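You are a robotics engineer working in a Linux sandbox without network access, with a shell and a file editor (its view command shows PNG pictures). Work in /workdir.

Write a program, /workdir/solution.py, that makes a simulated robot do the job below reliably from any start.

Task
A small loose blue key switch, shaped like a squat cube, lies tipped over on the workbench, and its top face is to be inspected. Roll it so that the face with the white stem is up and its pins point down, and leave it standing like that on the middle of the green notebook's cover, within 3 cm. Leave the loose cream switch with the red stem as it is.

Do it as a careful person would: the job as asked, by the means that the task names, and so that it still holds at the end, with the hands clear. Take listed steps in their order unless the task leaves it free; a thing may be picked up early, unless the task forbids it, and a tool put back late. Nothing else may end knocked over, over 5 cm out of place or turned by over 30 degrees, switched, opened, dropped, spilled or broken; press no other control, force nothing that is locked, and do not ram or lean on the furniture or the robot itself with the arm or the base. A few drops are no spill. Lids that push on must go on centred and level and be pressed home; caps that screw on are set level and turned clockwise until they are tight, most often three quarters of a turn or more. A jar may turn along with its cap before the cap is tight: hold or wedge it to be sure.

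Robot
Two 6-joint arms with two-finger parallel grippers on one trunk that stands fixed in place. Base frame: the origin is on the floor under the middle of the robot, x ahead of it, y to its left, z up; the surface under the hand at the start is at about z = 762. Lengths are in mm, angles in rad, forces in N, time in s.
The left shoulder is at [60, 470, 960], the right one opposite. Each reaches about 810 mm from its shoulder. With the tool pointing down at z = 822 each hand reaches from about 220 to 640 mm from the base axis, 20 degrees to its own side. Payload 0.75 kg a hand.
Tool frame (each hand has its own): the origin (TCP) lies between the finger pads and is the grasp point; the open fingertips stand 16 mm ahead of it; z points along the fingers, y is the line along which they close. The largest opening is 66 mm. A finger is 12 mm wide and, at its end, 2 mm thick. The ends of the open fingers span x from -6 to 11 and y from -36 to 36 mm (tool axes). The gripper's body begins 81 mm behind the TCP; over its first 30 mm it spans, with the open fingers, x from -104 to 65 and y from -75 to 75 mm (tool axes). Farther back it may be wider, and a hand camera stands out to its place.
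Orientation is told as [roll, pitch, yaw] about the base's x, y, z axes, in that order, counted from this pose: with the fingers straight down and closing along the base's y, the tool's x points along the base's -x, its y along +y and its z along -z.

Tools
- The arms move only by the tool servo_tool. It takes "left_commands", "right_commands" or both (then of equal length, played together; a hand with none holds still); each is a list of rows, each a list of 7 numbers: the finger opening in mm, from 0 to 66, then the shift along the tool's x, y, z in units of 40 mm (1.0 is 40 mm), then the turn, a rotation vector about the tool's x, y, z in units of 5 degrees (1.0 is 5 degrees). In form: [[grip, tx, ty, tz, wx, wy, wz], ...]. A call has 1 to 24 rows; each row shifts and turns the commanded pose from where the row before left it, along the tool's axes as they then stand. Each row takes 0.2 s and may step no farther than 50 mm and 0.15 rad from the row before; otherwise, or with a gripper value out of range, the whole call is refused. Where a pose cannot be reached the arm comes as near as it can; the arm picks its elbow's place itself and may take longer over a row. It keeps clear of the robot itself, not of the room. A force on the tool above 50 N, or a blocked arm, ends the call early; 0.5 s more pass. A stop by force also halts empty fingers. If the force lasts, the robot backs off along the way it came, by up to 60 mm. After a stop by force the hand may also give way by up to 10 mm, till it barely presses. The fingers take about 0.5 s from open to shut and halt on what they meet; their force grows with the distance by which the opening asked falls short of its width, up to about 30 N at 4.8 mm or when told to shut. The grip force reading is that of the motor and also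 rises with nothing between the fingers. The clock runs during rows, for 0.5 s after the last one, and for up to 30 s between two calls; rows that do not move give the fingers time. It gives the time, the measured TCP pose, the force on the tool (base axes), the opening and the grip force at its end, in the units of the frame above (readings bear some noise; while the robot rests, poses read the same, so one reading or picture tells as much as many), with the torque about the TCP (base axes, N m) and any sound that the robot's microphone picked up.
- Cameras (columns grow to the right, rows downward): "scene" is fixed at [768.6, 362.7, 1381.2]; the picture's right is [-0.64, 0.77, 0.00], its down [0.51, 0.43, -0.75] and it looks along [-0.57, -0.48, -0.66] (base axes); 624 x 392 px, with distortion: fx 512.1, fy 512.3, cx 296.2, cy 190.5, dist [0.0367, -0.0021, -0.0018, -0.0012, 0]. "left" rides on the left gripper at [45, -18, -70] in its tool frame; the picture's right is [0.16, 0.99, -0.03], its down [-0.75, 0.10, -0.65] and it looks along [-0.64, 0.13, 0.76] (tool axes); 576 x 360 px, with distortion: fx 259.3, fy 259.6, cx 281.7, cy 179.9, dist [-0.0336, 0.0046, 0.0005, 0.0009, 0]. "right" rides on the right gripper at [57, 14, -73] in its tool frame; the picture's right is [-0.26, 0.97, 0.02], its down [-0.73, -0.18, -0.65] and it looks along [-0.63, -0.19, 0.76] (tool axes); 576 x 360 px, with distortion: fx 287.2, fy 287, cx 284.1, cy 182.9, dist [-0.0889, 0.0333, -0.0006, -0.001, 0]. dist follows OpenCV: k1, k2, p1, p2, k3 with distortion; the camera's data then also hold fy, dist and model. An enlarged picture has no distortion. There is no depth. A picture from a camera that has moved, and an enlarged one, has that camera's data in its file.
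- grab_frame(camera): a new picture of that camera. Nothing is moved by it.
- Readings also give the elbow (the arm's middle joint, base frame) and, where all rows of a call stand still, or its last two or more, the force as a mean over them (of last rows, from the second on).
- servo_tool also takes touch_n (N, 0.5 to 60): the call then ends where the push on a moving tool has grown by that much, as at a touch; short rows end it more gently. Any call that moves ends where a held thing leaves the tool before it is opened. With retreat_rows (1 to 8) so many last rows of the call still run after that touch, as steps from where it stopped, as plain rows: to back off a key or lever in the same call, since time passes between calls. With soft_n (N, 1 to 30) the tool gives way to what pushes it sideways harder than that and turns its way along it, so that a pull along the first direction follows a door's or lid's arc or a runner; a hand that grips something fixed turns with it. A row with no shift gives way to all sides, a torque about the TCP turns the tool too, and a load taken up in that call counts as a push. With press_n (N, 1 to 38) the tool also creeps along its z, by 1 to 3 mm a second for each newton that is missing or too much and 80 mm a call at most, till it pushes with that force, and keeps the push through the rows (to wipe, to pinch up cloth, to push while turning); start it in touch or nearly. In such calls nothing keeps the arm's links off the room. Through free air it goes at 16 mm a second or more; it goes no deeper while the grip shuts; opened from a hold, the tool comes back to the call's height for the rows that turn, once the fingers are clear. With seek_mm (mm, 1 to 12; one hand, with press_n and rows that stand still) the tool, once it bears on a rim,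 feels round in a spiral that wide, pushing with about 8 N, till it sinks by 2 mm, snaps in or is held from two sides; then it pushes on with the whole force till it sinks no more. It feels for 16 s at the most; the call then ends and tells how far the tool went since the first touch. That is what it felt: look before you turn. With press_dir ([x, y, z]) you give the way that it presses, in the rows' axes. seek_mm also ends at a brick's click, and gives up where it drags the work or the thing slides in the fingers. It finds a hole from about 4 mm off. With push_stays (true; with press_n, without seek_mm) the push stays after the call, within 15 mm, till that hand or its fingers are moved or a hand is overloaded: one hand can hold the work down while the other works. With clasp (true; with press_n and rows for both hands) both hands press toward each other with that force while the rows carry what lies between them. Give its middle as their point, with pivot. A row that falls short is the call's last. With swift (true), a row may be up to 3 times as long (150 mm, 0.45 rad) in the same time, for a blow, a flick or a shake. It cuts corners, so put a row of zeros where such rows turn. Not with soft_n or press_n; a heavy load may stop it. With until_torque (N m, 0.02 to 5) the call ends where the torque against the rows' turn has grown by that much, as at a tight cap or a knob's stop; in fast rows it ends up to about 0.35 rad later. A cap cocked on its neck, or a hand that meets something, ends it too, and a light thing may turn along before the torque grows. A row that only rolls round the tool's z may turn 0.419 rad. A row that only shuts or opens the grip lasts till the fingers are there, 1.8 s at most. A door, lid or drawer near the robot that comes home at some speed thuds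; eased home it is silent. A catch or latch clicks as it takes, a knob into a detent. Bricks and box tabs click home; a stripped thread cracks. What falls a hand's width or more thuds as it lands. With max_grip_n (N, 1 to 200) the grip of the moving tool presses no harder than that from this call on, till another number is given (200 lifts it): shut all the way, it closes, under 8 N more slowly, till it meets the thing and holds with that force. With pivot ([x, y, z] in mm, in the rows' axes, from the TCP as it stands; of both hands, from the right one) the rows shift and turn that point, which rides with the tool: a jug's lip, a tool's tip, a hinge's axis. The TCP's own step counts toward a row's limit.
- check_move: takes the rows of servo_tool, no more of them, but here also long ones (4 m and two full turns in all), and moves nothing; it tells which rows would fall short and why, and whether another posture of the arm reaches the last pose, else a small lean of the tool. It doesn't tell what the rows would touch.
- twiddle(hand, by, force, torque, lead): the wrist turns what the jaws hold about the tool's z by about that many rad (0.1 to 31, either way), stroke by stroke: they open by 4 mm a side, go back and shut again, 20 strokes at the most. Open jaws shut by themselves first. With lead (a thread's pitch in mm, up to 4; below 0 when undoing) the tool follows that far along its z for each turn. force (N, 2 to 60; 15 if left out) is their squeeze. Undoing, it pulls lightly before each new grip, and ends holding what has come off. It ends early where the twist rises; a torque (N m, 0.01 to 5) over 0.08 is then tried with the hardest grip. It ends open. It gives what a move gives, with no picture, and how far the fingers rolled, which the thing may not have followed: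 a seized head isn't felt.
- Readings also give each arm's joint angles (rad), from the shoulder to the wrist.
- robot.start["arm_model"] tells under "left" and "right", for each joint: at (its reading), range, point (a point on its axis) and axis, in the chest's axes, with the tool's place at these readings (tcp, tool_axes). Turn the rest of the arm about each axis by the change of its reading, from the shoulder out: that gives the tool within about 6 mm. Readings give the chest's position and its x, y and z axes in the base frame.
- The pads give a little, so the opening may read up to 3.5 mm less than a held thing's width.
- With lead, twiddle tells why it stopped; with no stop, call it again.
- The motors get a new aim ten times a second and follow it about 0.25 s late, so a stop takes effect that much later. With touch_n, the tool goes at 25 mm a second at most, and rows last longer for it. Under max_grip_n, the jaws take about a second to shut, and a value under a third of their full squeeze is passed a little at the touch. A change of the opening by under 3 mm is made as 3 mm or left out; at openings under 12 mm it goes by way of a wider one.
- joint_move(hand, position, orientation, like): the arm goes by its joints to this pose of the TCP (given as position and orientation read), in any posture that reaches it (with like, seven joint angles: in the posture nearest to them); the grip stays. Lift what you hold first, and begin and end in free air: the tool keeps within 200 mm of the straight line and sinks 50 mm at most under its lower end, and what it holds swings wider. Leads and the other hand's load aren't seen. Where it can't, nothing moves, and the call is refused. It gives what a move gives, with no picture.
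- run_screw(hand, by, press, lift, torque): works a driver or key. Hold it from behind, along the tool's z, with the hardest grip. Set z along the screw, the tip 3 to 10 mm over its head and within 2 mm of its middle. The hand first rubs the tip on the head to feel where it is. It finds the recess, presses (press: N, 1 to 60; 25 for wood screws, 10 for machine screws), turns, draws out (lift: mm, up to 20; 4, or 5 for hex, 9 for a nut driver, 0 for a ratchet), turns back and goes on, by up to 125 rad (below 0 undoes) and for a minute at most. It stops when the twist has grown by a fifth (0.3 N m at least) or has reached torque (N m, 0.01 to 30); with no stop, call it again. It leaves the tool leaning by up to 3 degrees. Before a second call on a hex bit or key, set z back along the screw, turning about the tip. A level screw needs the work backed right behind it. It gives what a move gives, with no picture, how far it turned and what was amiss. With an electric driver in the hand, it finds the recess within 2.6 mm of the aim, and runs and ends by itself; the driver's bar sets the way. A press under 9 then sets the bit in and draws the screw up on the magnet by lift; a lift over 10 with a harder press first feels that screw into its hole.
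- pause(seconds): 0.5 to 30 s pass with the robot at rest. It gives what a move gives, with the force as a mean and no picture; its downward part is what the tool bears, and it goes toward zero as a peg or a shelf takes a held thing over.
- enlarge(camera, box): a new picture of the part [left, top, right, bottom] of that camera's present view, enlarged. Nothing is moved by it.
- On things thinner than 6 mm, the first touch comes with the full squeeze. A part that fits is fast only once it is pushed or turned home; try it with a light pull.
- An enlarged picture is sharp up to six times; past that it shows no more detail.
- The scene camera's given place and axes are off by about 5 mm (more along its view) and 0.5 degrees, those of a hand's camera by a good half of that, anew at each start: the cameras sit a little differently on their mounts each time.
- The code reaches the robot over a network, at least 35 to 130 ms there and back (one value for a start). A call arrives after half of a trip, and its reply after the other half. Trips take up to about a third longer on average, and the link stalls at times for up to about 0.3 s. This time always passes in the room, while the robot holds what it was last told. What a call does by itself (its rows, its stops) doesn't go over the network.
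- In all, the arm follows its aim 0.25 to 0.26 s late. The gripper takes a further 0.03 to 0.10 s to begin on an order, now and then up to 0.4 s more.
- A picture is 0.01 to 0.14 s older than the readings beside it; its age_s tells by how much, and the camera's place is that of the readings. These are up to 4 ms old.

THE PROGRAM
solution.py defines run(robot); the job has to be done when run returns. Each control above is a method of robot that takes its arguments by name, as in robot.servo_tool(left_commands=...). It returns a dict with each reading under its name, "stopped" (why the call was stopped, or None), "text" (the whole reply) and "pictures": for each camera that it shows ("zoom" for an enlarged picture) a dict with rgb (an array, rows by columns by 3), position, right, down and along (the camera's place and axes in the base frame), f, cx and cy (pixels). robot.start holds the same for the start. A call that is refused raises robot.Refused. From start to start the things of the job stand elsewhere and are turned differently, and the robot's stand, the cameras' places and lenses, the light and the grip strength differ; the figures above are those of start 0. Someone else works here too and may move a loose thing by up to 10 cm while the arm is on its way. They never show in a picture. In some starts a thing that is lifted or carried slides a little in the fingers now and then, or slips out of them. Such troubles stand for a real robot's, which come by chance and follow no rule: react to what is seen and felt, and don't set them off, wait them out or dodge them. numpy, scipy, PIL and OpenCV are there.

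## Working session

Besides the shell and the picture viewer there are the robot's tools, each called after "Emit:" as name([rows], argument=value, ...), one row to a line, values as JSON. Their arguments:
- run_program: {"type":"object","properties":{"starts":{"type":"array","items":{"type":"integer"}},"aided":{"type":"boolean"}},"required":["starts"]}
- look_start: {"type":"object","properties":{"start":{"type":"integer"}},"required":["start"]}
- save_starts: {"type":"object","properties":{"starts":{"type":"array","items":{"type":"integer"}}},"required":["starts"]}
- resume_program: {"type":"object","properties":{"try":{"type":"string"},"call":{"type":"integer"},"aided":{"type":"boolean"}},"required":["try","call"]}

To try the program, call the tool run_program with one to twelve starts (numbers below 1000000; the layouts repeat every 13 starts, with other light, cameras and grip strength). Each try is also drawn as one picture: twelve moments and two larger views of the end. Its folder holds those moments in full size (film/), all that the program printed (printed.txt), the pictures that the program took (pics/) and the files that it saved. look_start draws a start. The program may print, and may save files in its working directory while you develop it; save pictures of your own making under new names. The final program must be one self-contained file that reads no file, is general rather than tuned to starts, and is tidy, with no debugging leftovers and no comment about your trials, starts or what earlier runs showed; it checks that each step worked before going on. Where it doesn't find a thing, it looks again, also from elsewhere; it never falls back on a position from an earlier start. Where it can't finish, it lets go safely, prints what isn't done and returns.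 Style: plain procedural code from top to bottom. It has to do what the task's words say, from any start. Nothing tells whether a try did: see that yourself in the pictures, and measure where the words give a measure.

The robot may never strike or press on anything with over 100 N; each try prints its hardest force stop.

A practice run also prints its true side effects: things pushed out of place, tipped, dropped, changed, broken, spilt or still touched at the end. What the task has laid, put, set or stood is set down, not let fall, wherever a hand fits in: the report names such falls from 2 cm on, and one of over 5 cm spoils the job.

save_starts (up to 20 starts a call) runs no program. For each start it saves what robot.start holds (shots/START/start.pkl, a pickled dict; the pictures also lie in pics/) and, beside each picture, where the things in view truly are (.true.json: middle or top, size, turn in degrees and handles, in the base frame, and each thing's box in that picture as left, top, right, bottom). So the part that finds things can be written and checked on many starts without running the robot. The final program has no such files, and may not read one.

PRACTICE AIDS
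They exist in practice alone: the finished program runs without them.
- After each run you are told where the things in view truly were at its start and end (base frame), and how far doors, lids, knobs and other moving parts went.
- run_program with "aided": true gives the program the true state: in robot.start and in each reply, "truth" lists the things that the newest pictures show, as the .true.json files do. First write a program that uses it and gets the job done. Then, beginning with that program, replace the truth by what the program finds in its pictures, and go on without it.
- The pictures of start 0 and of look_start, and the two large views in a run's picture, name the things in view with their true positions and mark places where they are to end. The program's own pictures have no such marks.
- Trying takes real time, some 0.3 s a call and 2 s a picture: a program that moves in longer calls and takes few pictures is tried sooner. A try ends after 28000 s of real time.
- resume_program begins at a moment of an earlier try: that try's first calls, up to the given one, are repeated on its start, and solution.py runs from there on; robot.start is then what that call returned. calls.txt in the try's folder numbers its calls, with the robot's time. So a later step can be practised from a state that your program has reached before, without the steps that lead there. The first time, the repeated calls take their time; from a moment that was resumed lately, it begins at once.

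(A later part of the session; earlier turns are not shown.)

Emit:
run_program(starts=[8,9,10,11,12,16,18,19,35,36,55,116])

```text
start 8: the program ran to its end; ended at 114 s after 95 calls; force stops 0; side effects: none; picture: runs/013_start8/film.png
truly, at the start (base frame, mm): spare low key switch middle [481.0, 215.0, 768.0], turned 171.0 degrees; notebook middle [404.0, -90.0, 769.0], turned 104.0 degrees; key stem middle [373.0, 315.0, 778.0], slid to -0.0 (shut 0.0, open 4.0); spare key switch middle [373.0, 315.0, 770.0], turned -123.0 degrees; key stem middle [481.0, 218.0, 773.0], slid to -0.0 (shut 0.0, open 3.0); row four number twelve low key switch middle [559.0, 340.0, 778.0], turned 104.0 degrees; row four number eleven low key switch middle [563.0, 323.0, 778.0], turned 104.0 degrees; row four number ten low key switch middle [568.0, 305.0, 778.0], turned 104.0 degrees; row wire middle [540.0, 268.0, 766.0], turned -84.0 degrees; row wire middle [549.0, 280.0, 766.0], turned -84.0 degrees; row wire middle [534.0, 247.0, 766.0], turned -84.0 degrees; row four number nine low key switch middle [572.0, 287.0, 778.0], turned 104.0 degrees; row three number eleven key switch middle [576.0, 345.0, 776.0], turned 104.0 degrees; row three number ten key switch middle [581.0, 327.0, 776.0], turned 104.0 degrees; row four number eight low key switch middle [576.0, 269.0, 778.0], turned 104.0 degrees; row three number nine key switch middle [585.0, 309.0, 776.0], turned 104.0 degrees
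truly, at the end (base frame, mm): spare low key switch middle [402.0, -88.0, 781.0], turned 172.0 degrees; notebook middle [404.0, -90.0, 769.0], turned 104.0 degrees; key stem middle [373.0, 315.0, 778.0], slid to -0.0 (shut 0.0, open 4.0); spare key switch middle [373.0, 315.0, 770.0], turned -123.0 degrees; alcohol bottle cap middle [536.0, -421.0, 881.0], turned 146.0 degrees; alcohol bottle middle [536.0, -421.0, 824.0], turned 146.0 degrees; row four number twelve low key switch middle [559.0, 340.0, 778.0], turned 104.0 degrees; row four number eleven low key switch middle [563.0, 323.0, 778.0], turned 104.0 degrees; row three number eleven key switch middle [576.0, 345.0, 776.0], turned 104.0 degrees; row four number ten low key switch middle [568.0, 305.0, 778.0], turned 104.0 degrees; row three number ten key switch middle [581.0, 327.0, 776.0], turned 104.0 degrees; row wire middle [549.0, 280.0, 766.0], turned -84.0 degrees; row wire middle [540.0, 268.0, 766.0], turned -84.0 degrees; row two number eleven key switch middle [595.0, 345.0, 776.0], turned 104.0 degrees; row wire middle [534.0, 247.0, 766.0], turned -84.0 degrees; row four number nine low key switch middle [572.0, 287.0, 778.0], turned 104.0 degrees
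truly, parts that move: key stem slides from 0 (shut) to 4 (open) mm: -0 at the start, -0 to -0 on the way, -0 at the end; key stem slides from 0 (shut) to 3 (open) mm: -0 at the start, -0 to -0 on the way, -0 at the end
The blue switch stands, stem up, on the middle of the notebook's cover.

start 9: the program ran to its end; ended at 125 s after 100 calls; force stops 0; side effects: none; picture: runs/013_start9/film.png
truly, at the start (base frame, mm): spare low key switch middle [427.0, 109.0, 760.0], turned 166.0 degrees; notebook middle [351.0, -159.0, 761.0], turned -140.0 degrees; key stem middle [428.0, 112.0, 766.0], slid to -0.0 (shut 0.0, open 3.0); key stem middle [373.0, 252.0, 771.0], slid to -0.0 (shut 0.0, open 4.0); spare key switch middle [373.0, 252.0, 762.0], turned -113.0 degrees; row wire middle [538.0, 194.0, 758.0], turned -87.0 degrees; row four number one low key switch middle [563.0, 110.0, 770.0], turned 70.0 degrees; row four number two low key switch middle [569.0, 127.0, 770.0], turned 70.0 degrees; row wire middle [547.0, 198.0, 758.0], turned -87.0 degrees; row four number three low key switch middle [575.0, 144.0, 770.0], turned 70.0 degrees; row four number four low key switch middle [581.0, 161.0, 770.0], turned 70.0 degrees; row three number one key switch middle [583.0, 112.0, 769.0], turned 70.0 degrees; row wire middle [555.0, 218.0, 758.0], turned -87.0 degrees; row four number five low key switch middle [587.0, 179.0, 770.0], turned 70.0 degrees; row three number two key switch middle [592.0, 138.0, 769.0], turned 70.0 degrees; row wire middle [564.0, 229.0, 758.0], turned -87.0 degrees
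truly, at the end (base frame, mm): spare low key switch middle [348.0, -160.0, 773.0], turned -83.0 degrees; notebook middle [351.0, -159.0, 761.0], turned -140.0 degrees; alcohol bottle cap middle [466.0, -493.0, 873.0], turned -15.0 degrees; alcohol bottle middle [466.0, -493.0, 816.0], turned -15.0 degrees; key stem middle [373.0, 252.0, 771.0], slid to -0.0 (shut 0.0, open 4.0); spare key switch middle [373.0, 252.0, 762.0], turned -113.0 degrees; key stem middle [347.0, -160.0, 779.0], slid to -0.0 (shut 0.0, open 3.0); red test lead middle [641.0, -495.0, 762.0]; row wire middle [564.0, 229.0, 758.0], turned -87.0 degrees; row wire middle [555.0, 218.0, 758.0], turned -87.0 degrees; iron stand middle [644.0, 537.0, 780.0], turned -87.0 degrees; row wire middle [538.0, 194.0, 758.0], turned -87.0 degrees; soldering iron cord middle [602.0, 649.0, 760.0]; row wire middle [547.0, 198.0, 758.0], turned -87.0 degrees; row four number eleven low key switch middle [624.0, 282.0, 770.0], turned 70.0 degrees; black test lead middle [632.0, -307.0, 762.0]
truly, parts that move: key stem slides from 0 (shut) to 3 (open) mm: -0 at the start, -0 to -0 on the way, -0 at the end; key stem slides from 0 (shut) to 4 (open) mm: -0 at the start, -0 to -0 on the way, -0 at the end
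The blue switch stands, stem up, on the middle of the notebook's cover.

start 10: the program ran to its end; ended at 58 s after 45 calls; force stops 0; side effects: none; picture: runs/013_start10/film.png
truly, at the start (base frame, mm): spare low key switch middle [275.0, -140.0, 758.0], turned 25.0 degrees; notebook middle [308.0, -380.0, 759.0], turned 173.0 degrees; alcohol bottle cap middle [319.0, -604.0, 871.0], turned -9.0 degrees; alcohol bottle middle [319.0, -604.0, 814.0], turned -9.0 degrees; key stem middle [277.0, -142.0, 763.0], slid to -0.0 (shut 0.0, open 3.0); row four number one low key switch middle [559.0, 40.0, 768.0], turned 57.0 degrees; spare key switch middle [393.0, 204.0, 760.0], turned -34.0 degrees; row four number two low key switch middle [569.0, 55.0, 768.0], turned 57.0 degrees; row three number one key switch middle [580.0, 38.0, 766.0], turned 57.0 degrees; row four number three low key switch middle [579.0, 71.0, 768.0], turned 57.0 degrees; row two number one key switch middle [593.0, 23.0, 766.0], turned 57.0 degrees; row three number two key switch middle [595.0, 61.0, 766.0], turned 57.0 degrees; row four number four low key switch middle [589.0, 86.0, 768.0], turned 57.0 degrees; row one number one key switch middle [605.0, 10.0, 766.0], turned 57.0 degrees; row two number two key switch middle [605.0, 43.0, 766.0], turned 57.0 degrees; row three number three key switch middle [605.0, 76.0, 766.0], turned 57.0 degrees
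truly, at the end (base frame, mm): spare low key switch middle [305.0, -378.0, 771.0], turned -49.0 degrees; notebook middle [308.0, -380.0, 759.0], turned 173.0 degrees; alcohol bottle cap middle [319.0, -604.0, 871.0], turned -9.0 degrees; alcohol bottle middle [319.0, -604.0, 814.0], turned -9.0 degrees; key stem middle [305.0, -378.0, 777.0], slid to -0.0 (shut 0.0, open 3.0); spare key switch middle [393.0, 204.0, 760.0], turned -34.0 degrees; red test lead middle [575.0, -531.0, 760.0]; black test lead middle [570.0, -398.0, 760.0]; flux brush middle [589.0, -675.0, 761.0], turned -32.0 degrees
truly, parts that move: key stem slides from 0 (shut) to 3 (open) mm: -0 at the start, -0 to -0 on the way, -0 at the end; multimeter dial turns from 0 (shut) to 120 (open) degrees: 0 at the start, 0 to 0 on the way, 0 at the end
The blue switch stands, stem up, on the middle of the notebook's cover.

start 11: the program ran to its end; ended at 66 s after 51 calls; force stops 0; side effects: none; picture: runs/013_start11/film.png
truly, at the start (base frame, mm): spare low key switch middle [384.0, -24.0, 759.0], turned 49.0 degrees; notebook middle [456.0, -298.0, 760.0], turned 21.0 degrees; alcohol bottle cap middle [404.0, -552.0, 872.0], turned 136.0 degrees; key stem middle [384.0, -25.0, 765.0], slid to -0.0 (shut 0.0, open 3.0); alcohol bottle middle [404.0, -552.0, 815.0], turned 136.0 degrees; black test lead middle [651.0, -385.0, 761.0]; spare key switch middle [483.0, 191.0, 761.0], turned -48.0 degrees; row four number one low key switch middle [623.0, 73.0, 769.0], turned 32.0 degrees
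truly, at the end (base frame, mm): spare low key switch middle [460.0, -300.0, 772.0], turned -87.0 degrees; notebook middle [456.0, -298.0, 760.0], turned 21.0 degrees; alcohol bottle cap middle [404.0, -552.0, 872.0], turned 136.0 degrees; alcohol bottle middle [404.0, -552.0, 815.0], turned 136.0 degrees; key stem middle [459.0, -300.0, 778.0], slid to -0.0 (shut 0.0, open 3.0); spare key switch middle [483.0, 191.0, 761.0], turned -48.0 degrees; black test lead middle [651.0, -385.0, 761.0]
truly, parts that move: key stem slides from 0 (shut) to 3 (open) mm: -0 at the start, -0 to -0 on the way, -0 at the end; multimeter dial turns from 0 (shut) to 120 (open) degrees: 0 at the start, 0 to 0 on the way, 0 at the end
The blue switch stands, stem up, on the middle of the notebook's cover.

start 12: the program ran to its end; ended at 60 s after 45 calls; force stops 0; side effects: none; picture: runs/013_start12/film.png
truly, at the start (base frame, mm): spare low key switch middle [301.0, 138.0, 767.0], turned -16.0 degrees; notebook middle [374.0, -109.0, 768.0], turned 88.0 degrees; key stem middle [394.0, 173.0, 778.0], slid to -0.0 (shut 0.0, open 4.0); spare key switch middle [394.0, 173.0, 769.0], turned -34.0 degrees; key stem middle [300.0, 136.0, 773.0], slid to -0.0 (shut 0.0, open 3.0); row four number seven low key switch middle [627.0, 121.0, 777.0], turned 48.0 degrees; row four number eight low key switch middle [640.0, 135.0, 777.0], turned 48.0 degrees; soldering iron middle [661.0, 120.0, 791.0], turned -80.0 degrees; row four number nine low key switch middle [652.0, 148.0, 777.0], turned 48.0 degrees; row three number six key switch middle [641.0, 109.0, 776.0], turned 48.0 degrees; keyboard middle [642.0, 96.0, 777.0], turned 48.0 degrees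; row three number seven key switch middle [653.0, 123.0, 776.0], turned 48.0 degrees; row four number eleven low key switch middle [676.0, 176.0, 777.0], turned 48.0 degrees; row four number twelve low key switch middle [689.0, 189.0, 777.0], turned 48.0 degrees; row three number ten key switch middle [690.0, 163.0, 776.0], turned 48.0 degrees; row two number nine key switch middle [685.0, 131.0, 776.0], turned 48.0 degrees
truly, at the end (base frame, mm): spare low key switch middle [372.0, -108.0, 780.0], turned -13.0 degrees; notebook middle [374.0, -109.0, 768.0], turned 88.0 degrees; alcohol bottle cap middle [532.0, -441.0, 880.0], turned -97.0 degrees; alcohol bottle middle [532.0, -441.0, 823.0], turned -97.0 degrees; key stem middle [394.0, 173.0, 778.0], slid to -0.0 (shut 0.0, open 4.0); spare key switch middle [394.0, 173.0, 769.0], turned -34.0 degrees; soldering iron cord middle [596.0, 544.0, 767.0]; key stem middle [372.0, -108.0, 786.0], slid to -0.0 (shut 0.0, open 3.0); iron stand middle [663.0, 444.0, 786.0], turned -87.0 degrees; red test lead middle [655.0, -551.0, 769.0]
truly, parts that move: key stem slides from 0 (shut) to 4 (open) mm: -0 at the start, -0 to -0 on the way, -0 at the end; key stem slides from 0 (shut) to 3 (open) mm: -0 at the start, -0 to -0 on the way, -0 at the end
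The blue switch stands, stem up, on the middle of the notebook's cover.

start 16: the program ran to its end; ended at 70 s after 54 calls; force stops 0; side effects: none; picture: runs/013_start16/film.png
truly, at the start (base frame, mm): spare low key switch middle [384.0, 213.0, 757.0], turned -32.0 degrees; notebook middle [396.0, -26.0, 759.0], turned 62.0 degrees; key stem middle [382.0, 210.0, 763.0], slid to -0.0 (shut 0.0, open 3.0); key stem middle [421.0, 184.0, 768.0], slid to -0.0 (shut 0.0, open 4.0); spare key switch middle [421.0, 184.0, 760.0], turned -97.0 degrees; row four number one low key switch middle [616.0, 7.0, 768.0], turned 83.0 degrees; row four number eleven low key switch middle [637.0, 189.0, 768.0], turned 83.0 degrees; row four number twelve low key switch middle [639.0, 207.0, 768.0], turned 83.0 degrees; row four number ten low key switch middle [635.0, 171.0, 768.0], turned 83.0 degrees; row four number nine low key switch middle [633.0, 153.0, 768.0], turned 83.0 degrees; row four number two low key switch middle [618.0, 25.0, 768.0], turned 83.0 degrees; row four number eight low key switch middle [631.0, 134.0, 768.0], turned 83.0 degrees; row four number seven low key switch middle [629.0, 116.0, 768.0], turned 83.0 degrees; row four number three low key switch middle [620.0, 44.0, 768.0], turned 83.0 degrees; row four number six low key switch middle [626.0, 98.0, 768.0], turned 83.0 degrees; row three number ten key switch middle [655.0, 187.0, 766.0], turned 83.0 degrees
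truly, at the end (base frame, mm): spare low key switch middle [393.0, -17.0, 771.0], turned 44.0 degrees; notebook middle [396.0, -26.0, 759.0], turned 62.0 degrees; alcohol bottle cap middle [512.0, -434.0, 871.0], turned -125.0 degrees; alcohol bottle middle [512.0, -434.0, 814.0], turned -125.0 degrees; spare key switch middle [421.0, 184.0, 760.0], turned -97.0 degrees; black test lead middle [660.0, -393.0, 760.0]
truly, parts that move: key stem slides from 0 (shut) to 3 (open) mm: -0 at the start, -0 to -0 on the way, -0 at the end; key stem slides from 0 (shut) to 4 (open) mm: -0 at the start, -0 to -0 on the way, -0 at the end; row four number five key stem slides from 0 (shut) to 3 (open) mm: -0 at the start, -0 to -0 on the way, -0 at the end
The blue switch stands, stem up, on the middle of the notebook's cover.

start 18: the program ran to its end; ended at 58 s after 46 calls; force stops 0; side effects: none; picture: runs/013_start18/film.png
truly, at the start (base frame, mm): spare low key switch middle [290.0, -18.0, 771.0], turned -36.0 degrees; notebook middle [327.0, -249.0, 773.0], turned -1.0 degrees; key stem middle [290.0, -18.0, 778.0], slid to -0.0 (shut 0.0, open 3.0); spare key switch middle [417.0, 142.0, 774.0], turned -74.0 degrees; row four number one low key switch middle [552.0, 11.0, 782.0], turned 42.0 degrees; row four number two low key switch middle [566.0, 23.0, 782.0], turned 42.0 degrees; row three number one key switch middle [571.0, 3.0, 780.0], turned 42.0 degrees; row two number one key switch middle [580.0, -14.0, 780.0], turned 42.0 degrees; row four number three low key switch middle [580.0, 35.0, 782.0], turned 42.0 degrees; alcohol bottle cap middle [392.0, -617.0, 885.0], turned -130.0 degrees; row one number one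 key switch middle [589.0, -30.0, 780.0], turned 42.0 degrees; row three number two key switch middle [592.0, 22.0, 780.0], turned 42.0 degrees; row two number two key switch middle [597.0, 2.0, 780.0], turned 42.0 degrees; row four number four low key switch middle [593.0, 48.0, 782.0], turned 42.0 degrees; row one number two key switch middle [603.0, -18.0, 780.0], turned 42.0 degrees; row three number three key switch middle [605.0, 34.0, 780.0], turned 42.0 degrees
truly, at the end (base frame, mm): spare low key switch middle [330.0, -250.0, 785.0], turned -35.0 degrees; notebook middle [327.0, -249.0, 773.0], turned -1.0 degrees; alcohol bottle middle [392.0, -617.0, 828.0], turned -130.0 degrees; key stem middle [330.0, -250.0, 791.0], slid to -0.0 (shut 0.0, open 3.0); black test lead middle [551.0, -461.0, 774.0]; red test lead middle [555.0, -604.0, 774.0]; spare key switch middle [417.0, 142.0, 774.0], turned -74.0 degrees; test lead plug middle [668.0, -519.0, 808.0], turned -96.0 degrees; test lead plug middle [665.0, -549.0, 808.0], turned -96.0 degrees; soldering iron cord middle [662.0, 498.0, 772.0]; diode tray middle [621.0, -304.0, 773.0], turned -89.0 degrees
truly, parts that move: key stem slides from 0 (shut) to 3 (open) mm: -0 at the start, -0 to -0 on the way, -0 at the end
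The blue switch stands, stem up, on the middle of the notebook's cover.

start 19: the program ran to its end; ended at 113 s after 90 calls; force stops 0; side effects: none; picture: runs/013_start19/film.png
truly, at the start (base frame, mm): spare low key switch middle [407.0, 141.0, 764.0], turned 89.0 degrees; notebook middle [359.0, -139.0, 765.0], turned -32.0 degrees; key stem middle [408.0, 141.0, 770.0], slid to -0.0 (shut 0.0, open 3.0); red test lead middle [605.0, -258.0, 766.0]; row four number one low key switch middle [562.0, 311.0, 774.0], turned 48.0 degrees; row one number one key switch middle [602.0, 274.0, 773.0], turned 48.0 degrees; black test lead middle [632.0, -137.0, 766.0]; row two number one key switch middle [592.0, 290.0, 772.0], turned 48.0 degrees; solder wire middle [639.0, 159.0, 765.0], turned -91.0 degrees; row three number one key switch middle [581.0, 306.0, 772.0], turned 48.0 degrees; row four number two low key switch middle [574.0, 325.0, 774.0], turned 48.0 degrees; row one number two key switch middle [615.0, 288.0, 773.0], turned 48.0 degrees; alcohol bottle middle [508.0, -454.0, 820.0], turned -179.0 degrees; row two number two key switch middle [607.0, 307.0, 772.0], turned 48.0 degrees; row three number two key switch middle [600.0, 326.0, 772.0], turned 48.0 degrees; row one number three key switch middle [627.0, 302.0, 772.0], turned 48.0 degrees
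truly, at the end (base frame, mm): spare low key switch middle [360.0, -142.0, 777.0], turned -48.0 degrees; notebook middle [359.0, -139.0, 765.0], turned -32.0 degrees; key stem middle [423.0, 448.0, 774.0], slid to -0.0 (shut 0.0, open 4.0); spare key switch middle [423.0, 448.0, 766.0], turned -141.0 degrees; alcohol bottle cap middle [508.0, -454.0, 877.0], turned -179.0 degrees; alcohol bottle middle [508.0, -454.0, 820.0], turned -179.0 degrees; row four number one low key switch middle [562.0, 311.0, 774.0], turned 48.0 degrees; row four number two low key switch middle [574.0, 325.0, 774.0], turned 48.0 degrees; key stem middle [360.0, -142.0, 783.0], slid to -0.0 (shut 0.0, open 3.0); row three number one key switch middle [581.0, 306.0, 772.0], turned 48.0 degrees; row three number two key switch middle [600.0, 326.0, 772.0], turned 48.0 degrees; row two number one key switch middle [592.0, 290.0, 772.0], turned 48.0 degrees; row two number two key switch middle [607.0, 307.0, 772.0], turned 48.0 degrees; row two number three key switch middle [619.0, 320.0, 772.0], turned 48.0 degrees; row one number one key switch middle [602.0, 274.0, 773.0], turned 48.0 degrees; row two number four key switch middle [632.0, 334.0, 772.0], turned 48.0 degrees
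truly, parts that move: key stem slides from 0 (shut) to 3 (open) mm: -0 at the start, -0 to -0 on the way, -0 at the end; key stem slides from 0 (shut) to 4 (open) mm: -0 at the start, -0 to -0 on the way, -0 at the end; multimeter dial turns from 0 (shut) to 120 (open) degrees: 0 at the start, 0 to 0 on the way, 0 at the end
The blue switch stands, stem up, on the middle of the notebook's cover.

start 35: the program ran to its end; ended at 130 s after 100 calls; force stops 0; side effects: none; picture: runs/013_start35/film.png
truly, at the start (base frame, mm): spare low key switch middle [428.0, 109.0, 760.0], turned 166.0 degrees; notebook middle [351.0, -159.0, 761.0], turned -140.0 degrees; key stem middle [428.0, 112.0, 766.0], slid to -0.0 (shut 0.0, open 3.0); key stem middle [373.0, 252.0, 771.0], slid to -0.0 (shut 0.0, open 4.0); spare key switch middle [373.0, 252.0, 762.0], turned -113.0 degrees; row four number one low key switch middle [563.0, 110.0, 770.0], turned 70.0 degrees; row four number two low key switch middle [569.0, 127.0, 770.0], turned 70.0 degrees; row four number three low key switch middle [575.0, 144.0, 770.0], turned 70.0 degrees; row three number one key switch middle [583.0, 112.0, 769.0], turned 70.0 degrees; row four number four low key switch middle [581.0, 161.0, 770.0], turned 70.0 degrees; row three number two key switch middle [592.0, 138.0, 769.0], turned 70.0 degrees; row two number one key switch middle [599.0, 101.0, 769.0], turned 70.0 degrees; row four number five low key switch middle [587.0, 179.0, 770.0], turned 70.0 degrees; alcohol bottle cap middle [466.0, -493.0, 873.0], turned -15.0 degrees; black test lead middle [632.0, -307.0, 762.0]; row three number three key switch middle [598.0, 155.0, 769.0], turned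 70.0 degrees
truly, at the end (base frame, mm): spare low key switch middle [346.0, -159.0, 773.0], turned -90.0 degrees; notebook middle [351.0, -159.0, 761.0], turned -140.0 degrees; alcohol bottle cap middle [466.0, -493.0, 873.0], turned -15.0 degrees; alcohol bottle middle [466.0, -493.0, 816.0], turned -15.0 degrees; key stem middle [373.0, 252.0, 771.0], slid to -0.0 (shut 0.0, open 4.0); spare key switch middle [373.0, 252.0, 762.0], turned -113.0 degrees; key stem middle [346.0, -159.0, 779.0], slid to -0.0 (shut 0.0, open 3.0); red test lead middle [642.0, -496.0, 762.0]; iron stand middle [644.0, 537.0, 780.0], turned -87.0 degrees; soldering iron cord middle [602.0, 649.0, 760.0]; black test lead middle [632.0, -307.0, 762.0]; row four number eleven low key switch middle [624.0, 282.0, 770.0], turned 70.0 degrees; row four number ten low key switch middle [618.0, 265.0, 770.0], turned 70.0 degrees; row four number nine low key switch middle [612.0, 247.0, 770.0], turned 70.0 degrees
truly, parts that move: key stem slides from 0 (shut) to 3 (open) mm: -0 at the start, -0 to -0 on the way, -0 at the end; key stem slides from 0 (shut) to 4 (open) mm: -0 at the start, -0 to -0 on the way, -0 at the end
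The blue switch stands, stem up, on the middle of the notebook's cover.

start 36: the program ran to its end; ended at 74 s after 90 calls; force stops 0; side effects: none; picture: runs/013_start36/film.png
truly, at the start (base frame, mm): spare low key switch middle [275.0, -140.0, 758.0], turned 25.0 degrees; notebook middle [308.0, -380.0, 759.0], turned 173.0 degrees; key stem middle [277.0, -142.0, 763.0], slid to -0.0 (shut 0.0, open 3.0); alcohol bottle cap middle [370.0, -589.0, 871.0], turned -9.0 degrees; alcohol bottle middle [370.0, -589.0, 814.0], turned -9.0 degrees; row four number one low key switch middle [559.0, 40.0, 768.0], turned 57.0 degrees; black test lead middle [570.0, -398.0, 760.0]; row four number two low key switch middle [569.0, 55.0, 768.0], turned 57.0 degrees; row three number one key switch middle [580.0, 38.0, 766.0], turned 57.0 degrees; row two number one key switch middle [593.0, 23.0, 766.0], turned 57.0 degrees; row four number three low key switch middle [579.0, 71.0, 768.0], turned 57.0 degrees; red test lead middle [577.0, -524.0, 760.0]; row one number one key switch middle [605.0, 10.0, 766.0], turned 57.0 degrees; row three number two key switch middle [595.0, 61.0, 766.0], turned 57.0 degrees; row four number four low key switch middle [589.0, 86.0, 768.0], turned 57.0 degrees; row two number two key switch middle [605.0, 43.0, 766.0], turned 57.0 degrees
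truly, at the end (base frame, mm): spare low key switch middle [305.0, -378.0, 771.0], turned -64.0 degrees; notebook middle [308.0, -380.0, 759.0], turned 173.0 degrees; alcohol bottle cap middle [370.0, -589.0, 871.0], turned -9.0 degrees; alcohol bottle middle [370.0, -589.0, 814.0], turned -9.0 degrees; spare key switch middle [393.0, 204.0, 760.0], turned -34.0 degrees; key stem middle [305.0, -378.0, 777.0], slid to -0.0 (shut 0.0, open 3.0)
truly, parts that move: key stem slides from 0 (shut) to 3 (open) mm: -0 at the start, -0 to -0 on the way, -0 at the end; multimeter dial turns from 0 (shut) to 120 (open) degrees: 0 at the start, 0 to 0 on the way, 0 at the end; key stem slides from 0 (shut) to 4 (open) mm: -0 at the start, -0 to -0 on the way, -0 at the end
The blue switch stands, stem up, on the middle of the notebook's cover.

start 55: the program ran to its end; ended at 65 s after 47 calls; force stops 0; side effects: none; picture: runs/013_start55/film.png
truly, at the start (base frame, mm): spare low key switch middle [376.0, 219.0, 757.0], turned -16.0 degrees; notebook middle [396.0, -26.0, 759.0], turned 62.0 degrees; alcohol bottle cap middle [511.0, 422.0, 871.0], turned -125.0 degrees; alcohol bottle middle [511.0, 422.0, 814.0], turned -125.0 degrees; key stem middle [376.0, 219.0, 764.0], slid to -0.0 (shut 0.0, open 3.0); key stem middle [421.0, 184.0, 768.0], slid to -0.0 (shut 0.0, open 4.0); spare key switch middle [421.0, 184.0, 760.0], turned -97.0 degrees; row four number twelve low key switch middle [639.0, 207.0, 768.0], turned 83.0 degrees; row four number one low key switch middle [616.0, 7.0, 768.0], turned 83.0 degrees; row four number eleven low key switch middle [637.0, 189.0, 768.0], turned 83.0 degrees; row four number two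 low key switch middle [618.0, 25.0, 768.0], turned 83.0 degrees; row four number ten low key switch middle [635.0, 171.0, 768.0], turned 83.0 degrees; row four number three low key switch middle [620.0, 44.0, 768.0], turned 83.0 degrees; row three number eleven key switch middle [657.0, 205.0, 766.0], turned 83.0 degrees; row four number nine low key switch middle [633.0, 153.0, 768.0], turned 83.0 degrees; row three number ten key switch middle [655.0, 187.0, 766.0], turned 83.0 degrees
truly, at the end (base frame, mm): spare low key switch middle [398.0, -23.0, 771.0], turned -134.0 degrees; notebook middle [396.0, -26.0, 759.0], turned 62.0 degrees; alcohol bottle cap middle [511.0, 422.0, 871.0], turned -125.0 degrees; alcohol bottle middle [511.0, 422.0, 814.0], turned -125.0 degrees; spare key switch middle [421.0, 184.0, 760.0], turned -97.0 degrees
truly, parts that move: key stem slides from 0 (shut) to 3 (open) mm: -0 at the start, -0 to -0 on the way, -0 at the end; key stem slides from 0 (shut) to 4 (open) mm: -0 at the start, -0 to -0 on the way, -0 at the end; row four number six key stem slides from 0 (shut) to 3 (open) mm: -0 at the start, -0 to -0 on the way, -0 at the end
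The blue switch stands, stem up, on the middle of the notebook's cover.

start 116: the program ran to its end; ended at 58 s after 46 calls; force stops 0; side effects: none; picture: runs/013_start116/film.png
truly, at the start (base frame, mm): spare low key switch middle [254.0, 100.0, 767.0], turned -21.0 degrees; notebook middle [327.0, -162.0, 768.0], turned 88.0 degrees; key stem middle [346.0, 121.0, 778.0], slid to -0.0 (shut 0.0, open 4.0); spare key switch middle [346.0, 121.0, 769.0], turned -34.0 degrees; row four number one low key switch middle [507.0, -13.0, 777.0], turned 48.0 degrees; row one number one key switch middle [548.0, -50.0, 776.0], turned 48.0 degrees; row two number one key switch middle [537.0, -34.0, 776.0], turned 48.0 degrees; row three number one key switch middle [526.0, -18.0, 776.0], turned 48.0 degrees; row four number two low key switch middle [519.0, 1.0, 777.0], turned 48.0 degrees; row one number two key switch middle [560.0, -36.0, 776.0], turned 48.0 degrees; row two number two key switch middle [552.0, -17.0, 776.0], turned 48.0 degrees; alcohol bottle cap middle [484.0, -493.0, 880.0], turned -97.0 degrees; row three number two key switch middle [545.0, 2.0, 776.0], turned 48.0 degrees; row four number three low key switch middle [531.0, 14.0, 777.0], turned 48.0 degrees; row wire middle [508.0, 49.0, 765.0], turned -87.0 degrees; row one number three key switch middle [572.0, -22.0, 776.0], turned 48.0 degrees
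truly, at the end (base frame, mm): spare low key switch middle [325.0, -160.0, 780.0], turned -20.0 degrees; notebook middle [327.0, -162.0, 768.0], turned 88.0 degrees; alcohol bottle cap middle [484.0, -493.0, 880.0], turned -97.0 degrees; alcohol bottle middle [484.0, -493.0, 823.0], turned -97.0 degrees; soldering iron cord middle [548.0, 492.0, 767.0]; key stem middle [325.0, -160.0, 786.0], slid to -0.0 (shut 0.0, open 3.0); key stem middle [346.0, 121.0, 778.0], slid to -0.0 (shut 0.0, open 4.0); iron stand middle [616.0, 391.0, 786.0], turned -87.0 degrees; black test lead middle [626.0, -430.0, 769.0]; spare key switch middle [346.0, 121.0, 769.0], turned -34.0 degrees; red test lead middle [607.0, -603.0, 769.0]
truly, parts that move: key stem slides from 0 (shut) to 4 (open) mm: -0 at the start, -0 to -0 on the way, -0 at the end; key stem slides from 0 (shut) to 3 (open) mm: -0 at the start, -0 to -0 on the way, -0 at the end
The blue switch stands, stem up, on the middle of the notebook's cover.
```

```bash
cd /workdir && cat > digest.sh <<'E'
for d in "$@"; do echo "== $d"; grep -E "survey|RESULT|STOPPED|empty|unseen|release|real" $d/notes.txt | cut -c1-150; done
E
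sh digest.sh runs/013_start*
```

```text
== runs/013_start10
[4] survey scene [ 273.3 -132.   767.1] tilt 27.66 score 0.77 cover [ 302. -361.  775.] 0.94 1.00
[37] release [1.3 0.8 0.3] up [-0.1  0.2] skew [-4.8 -1.8]
[40] RESULT middle (3, array([ 1. ,  2.3, -0.2])) skew [-4.9 -2.6]
[45] survey scene [ 309.6 -368.5  779.6] tilt 1.55 score 0.72 cover [ 310.  -366.   774.2] 0.93 0.00
real 67
== runs/013_start11
[4] survey scene [393.9 -13.7 767.1] tilt 3.24 score 0.64 cover [ 472. -283.  775.] 0.96 1.00
[43] release [ 0.9 -3.   0.2] up [0.3 0. ] skew [-0.6 -0.4]
[46] RESULT middle (3, array([ 1.3, -3.4,  0.7])) skew [-1.7 -1. ]
[51] survey scene [ 461.2 -300.7  773.4] tilt 2.35 score 0.79 cover [ 462.  -296.   768.2] 0.96 0.00
real 81
== runs/013_start116
[4] survey scene [257.3  95.2 767.2] tilt 2.49 score 0.68 cover [ 324. -164.  775.] 0.95 0.00
[38] release [-0.6  1.4  1. ] up [-0.   0.2] skew [-2.1 -0.6]
[41] RESULT middle (3, array([-0.7,  1.3,  0.5])) skew [-2.8 -0.4]
[46] survey scene [ 319.6 -154.7  780.5] tilt 4.00 score 0.69 cover [ 317.  -154.   775.5] 0.94 1.00
real 69
== runs/013_start12
[4] survey scene [301.2 132.4 767. ] tilt 24.60 score 0.64 cover [ 375. -110.  775.] 0.92 1.00
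[37] release [-0.3 -0.6 -0. ] up [ 0.  -0.1] skew [-2.3 -0.2]
[40] RESULT middle (3, array([ 0.2, -1. , -0.8])) skew [-3.5 -0.8]
[45] survey scene [ 373.2 -102.9  784.1] tilt 3.07 score 0.62 cover [373.2 -98.4 778.6] 0.89 1.00
real 69
== runs/013_start16
[4] survey scene [372.6 215.4 767. ] tilt 26.67 score 0.75 cover [384. -14. 775.] 0.90 0.00
[46] release [-0.7  2.2  0.3] up [0.3 0.5] skew [ 5.4 -0.8]
[49] RESULT middle (3, array([1. , 2.8, 3.4])) skew [ 5.6 -0.8]
[54] survey scene [389.8 -21.  769.7] tilt 1.83 score 0.82 cover [391.  -26.  764.1] 0.91 1.00
real 79
== runs/013_start18
[5] survey scene [283.3 -21.9 767.2] tilt 2.32 score 0.67 cover [ 326. -254.  775.] 0.97 2.00
[38] release [ 0.7 -1.4  1. ] up [-0.1  0.1] skew [-1.1 -2.6]
[41] RESULT middle (3, array([ 1. , -1.4,  0. ])) skew [-2.7 -3.5]
[46] survey scene [ 335.5 -255.2  785.8] tilt 2.96 score 0.70 cover [ 336.4 -255.2  780.6] 0.94 2.00
real 66
== runs/013_start19
[4] survey scene [407.7 142.3 767.1] tilt 2.77 score 0.71 cover [ 365. -139.  775.] 0.97 1.00
[41] release [-0.4  4.2 -3.4] up [0.  0.9] skew [1.1 0.5]
[44] RESULT stopover (27, array([1.6, 2.4, 0.2])) skew [ 1.7 -0.3]
[49] survey scene [322.2  20.7 763.8] tilt 26.80 score 0.80 cover [ 365.  -142.   771.8] 0.97 1.00
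[82] release [0.  0.3 0.4] up [0.  0.3] skew [-2.4 -2.5]
[85] RESULT middle (3, array([ 0.5,  0.6, -1. ])) skew [-2.1 -2.5]
[90] survey scene [ 363.2 -141.7  778.9] tilt 2.58 score 0.76 cover [ 366.  -140.   773.7] 0.96 0.00
real 123
== runs/013_start35
[4] survey scene [415.6 107.1 767.1] tilt 27.60 score 0.75 cover [ 336.9 -155.1  775. ] 0.94 1.00
[29] held unseen 14.30
[47] release [ 1.4 -0.8 -0.2] up [0.3 0.2] skew [-5.2 -1.3]
[50] RESULT stopover (3, array([ 1.6, -1.8, -0.2])) skew [-5.4  0.2]
[55] survey scene [308.3  12.3 757.9] tilt 2.30 score 0.69 cover [ 349.  -158.   765.7] 0.96 2.00
[92] release [-1.5  1.2  1.1] up [-0.2 -0.2] skew [0.4 0.5]
[95] RESULT middle (3, array([-0.4,  1.4, -0.1])) skew [ 0.7 -0.3]
[100] survey scene [ 347.1 -155.6  771.4] tilt 2.95 score 0.68 cover [ 347.3 -152.7  766.2] 0.94 1.00
real 144
== runs/013_start36
[49] survey right [ 243.1 -128.4  752.8] tilt 32.70 score 0.78 cover [ 297.3 -394.   775. ] 0.95 1.00
[82] release [0.3 1.5 0.5] up [-0.3  0.2] skew [-5.3 -1.4]
[85] RESULT middle (3, array([0.5, 2.7, 0.2])) skew [-5.7 -3.1]
[90] survey scene [ 298.5 -386.1  779.2] tilt 2.40 score 0.68 cover [ 297.3 -392.   774. ] 0.93 1.00
real 105
== runs/013_start55
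[5] survey scene [377.7 213.4 767.1] tilt 3.02 score 0.64 cover [400. -30. 775.] 0.96 0.00
[39] release [1.5 0.3 1.5] up [-0.2  0.2] skew [ 5. -2.]
[42] RESULT middle (3, array([1.2, 0.7, 1. ])) skew [ 5.9 -1.6]
[47] survey scene [391.6 -27.3 770.8] tilt 1.09 score 0.78 cover [393.3 -30.7 765.3] 0.95 1.00
real 73
== runs/013_start8
[4] survey scene [481.3 210.2 767.1] tilt 27.05 score 0.64 cover [405.1 -91.1 775. ] 0.97 1.00
[45] release [-0.6 -0.7  0.7] up [-0.3  0.2] skew [-2.2 -0.2]
[48] RESULT stopover (3, array([-0. , -1.5,  0.8])) skew [-1.   1.1]
[53] survey scene [298.3  20.7 767.2] tilt 3.16 score 0.70 cover [404.7 -90.  775.1] 0.97 1.00
[87] release [0.2 0.2 0.9] up [-0.2 -0.1] skew [-1.9 -1.1]
[90] RESULT middle (3, array([ 0. , -1.7,  0.4])) skew [-3.6 -1.9]
[95] survey scene [401.3 -88.4 780.9] tilt 3.12 score 0.66 cover [404.  -86.  775.8] 0.95 0.00
real 130
== runs/013_start9
[4] survey scene [424.5 108.4 767.1] tilt 27.45 score 0.72 cover [ 348.  -161.3  775. ] 0.97 1.00
[48] release [-0.1  0.2  3. ] up [-0.1  0.2] skew [-4.9 -1.1]
[51] RESULT stopover (27, array([-5.6, -2.7, -1. ])) skew [-5.7  1. ]
[56] survey scene [293.3  -7.4 757.7] tilt 28.04 score 0.64 cover [ 351.  -161.3  765.6] 0.97 1.00
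[92] release [-0.1  0.5  0.2] up [-0.1  0.3] skew [-0.6  0.7]
[95] RESULT middle (3, array([-0.1,  0.2, -1. ])) skew [-0.   0.3]
[100] survey scene [ 347.  -153.3  773.5] tilt 1.71 score 0.82 cover [ 350.  -155.3  767.9] 0.96 1.00
real 141
```

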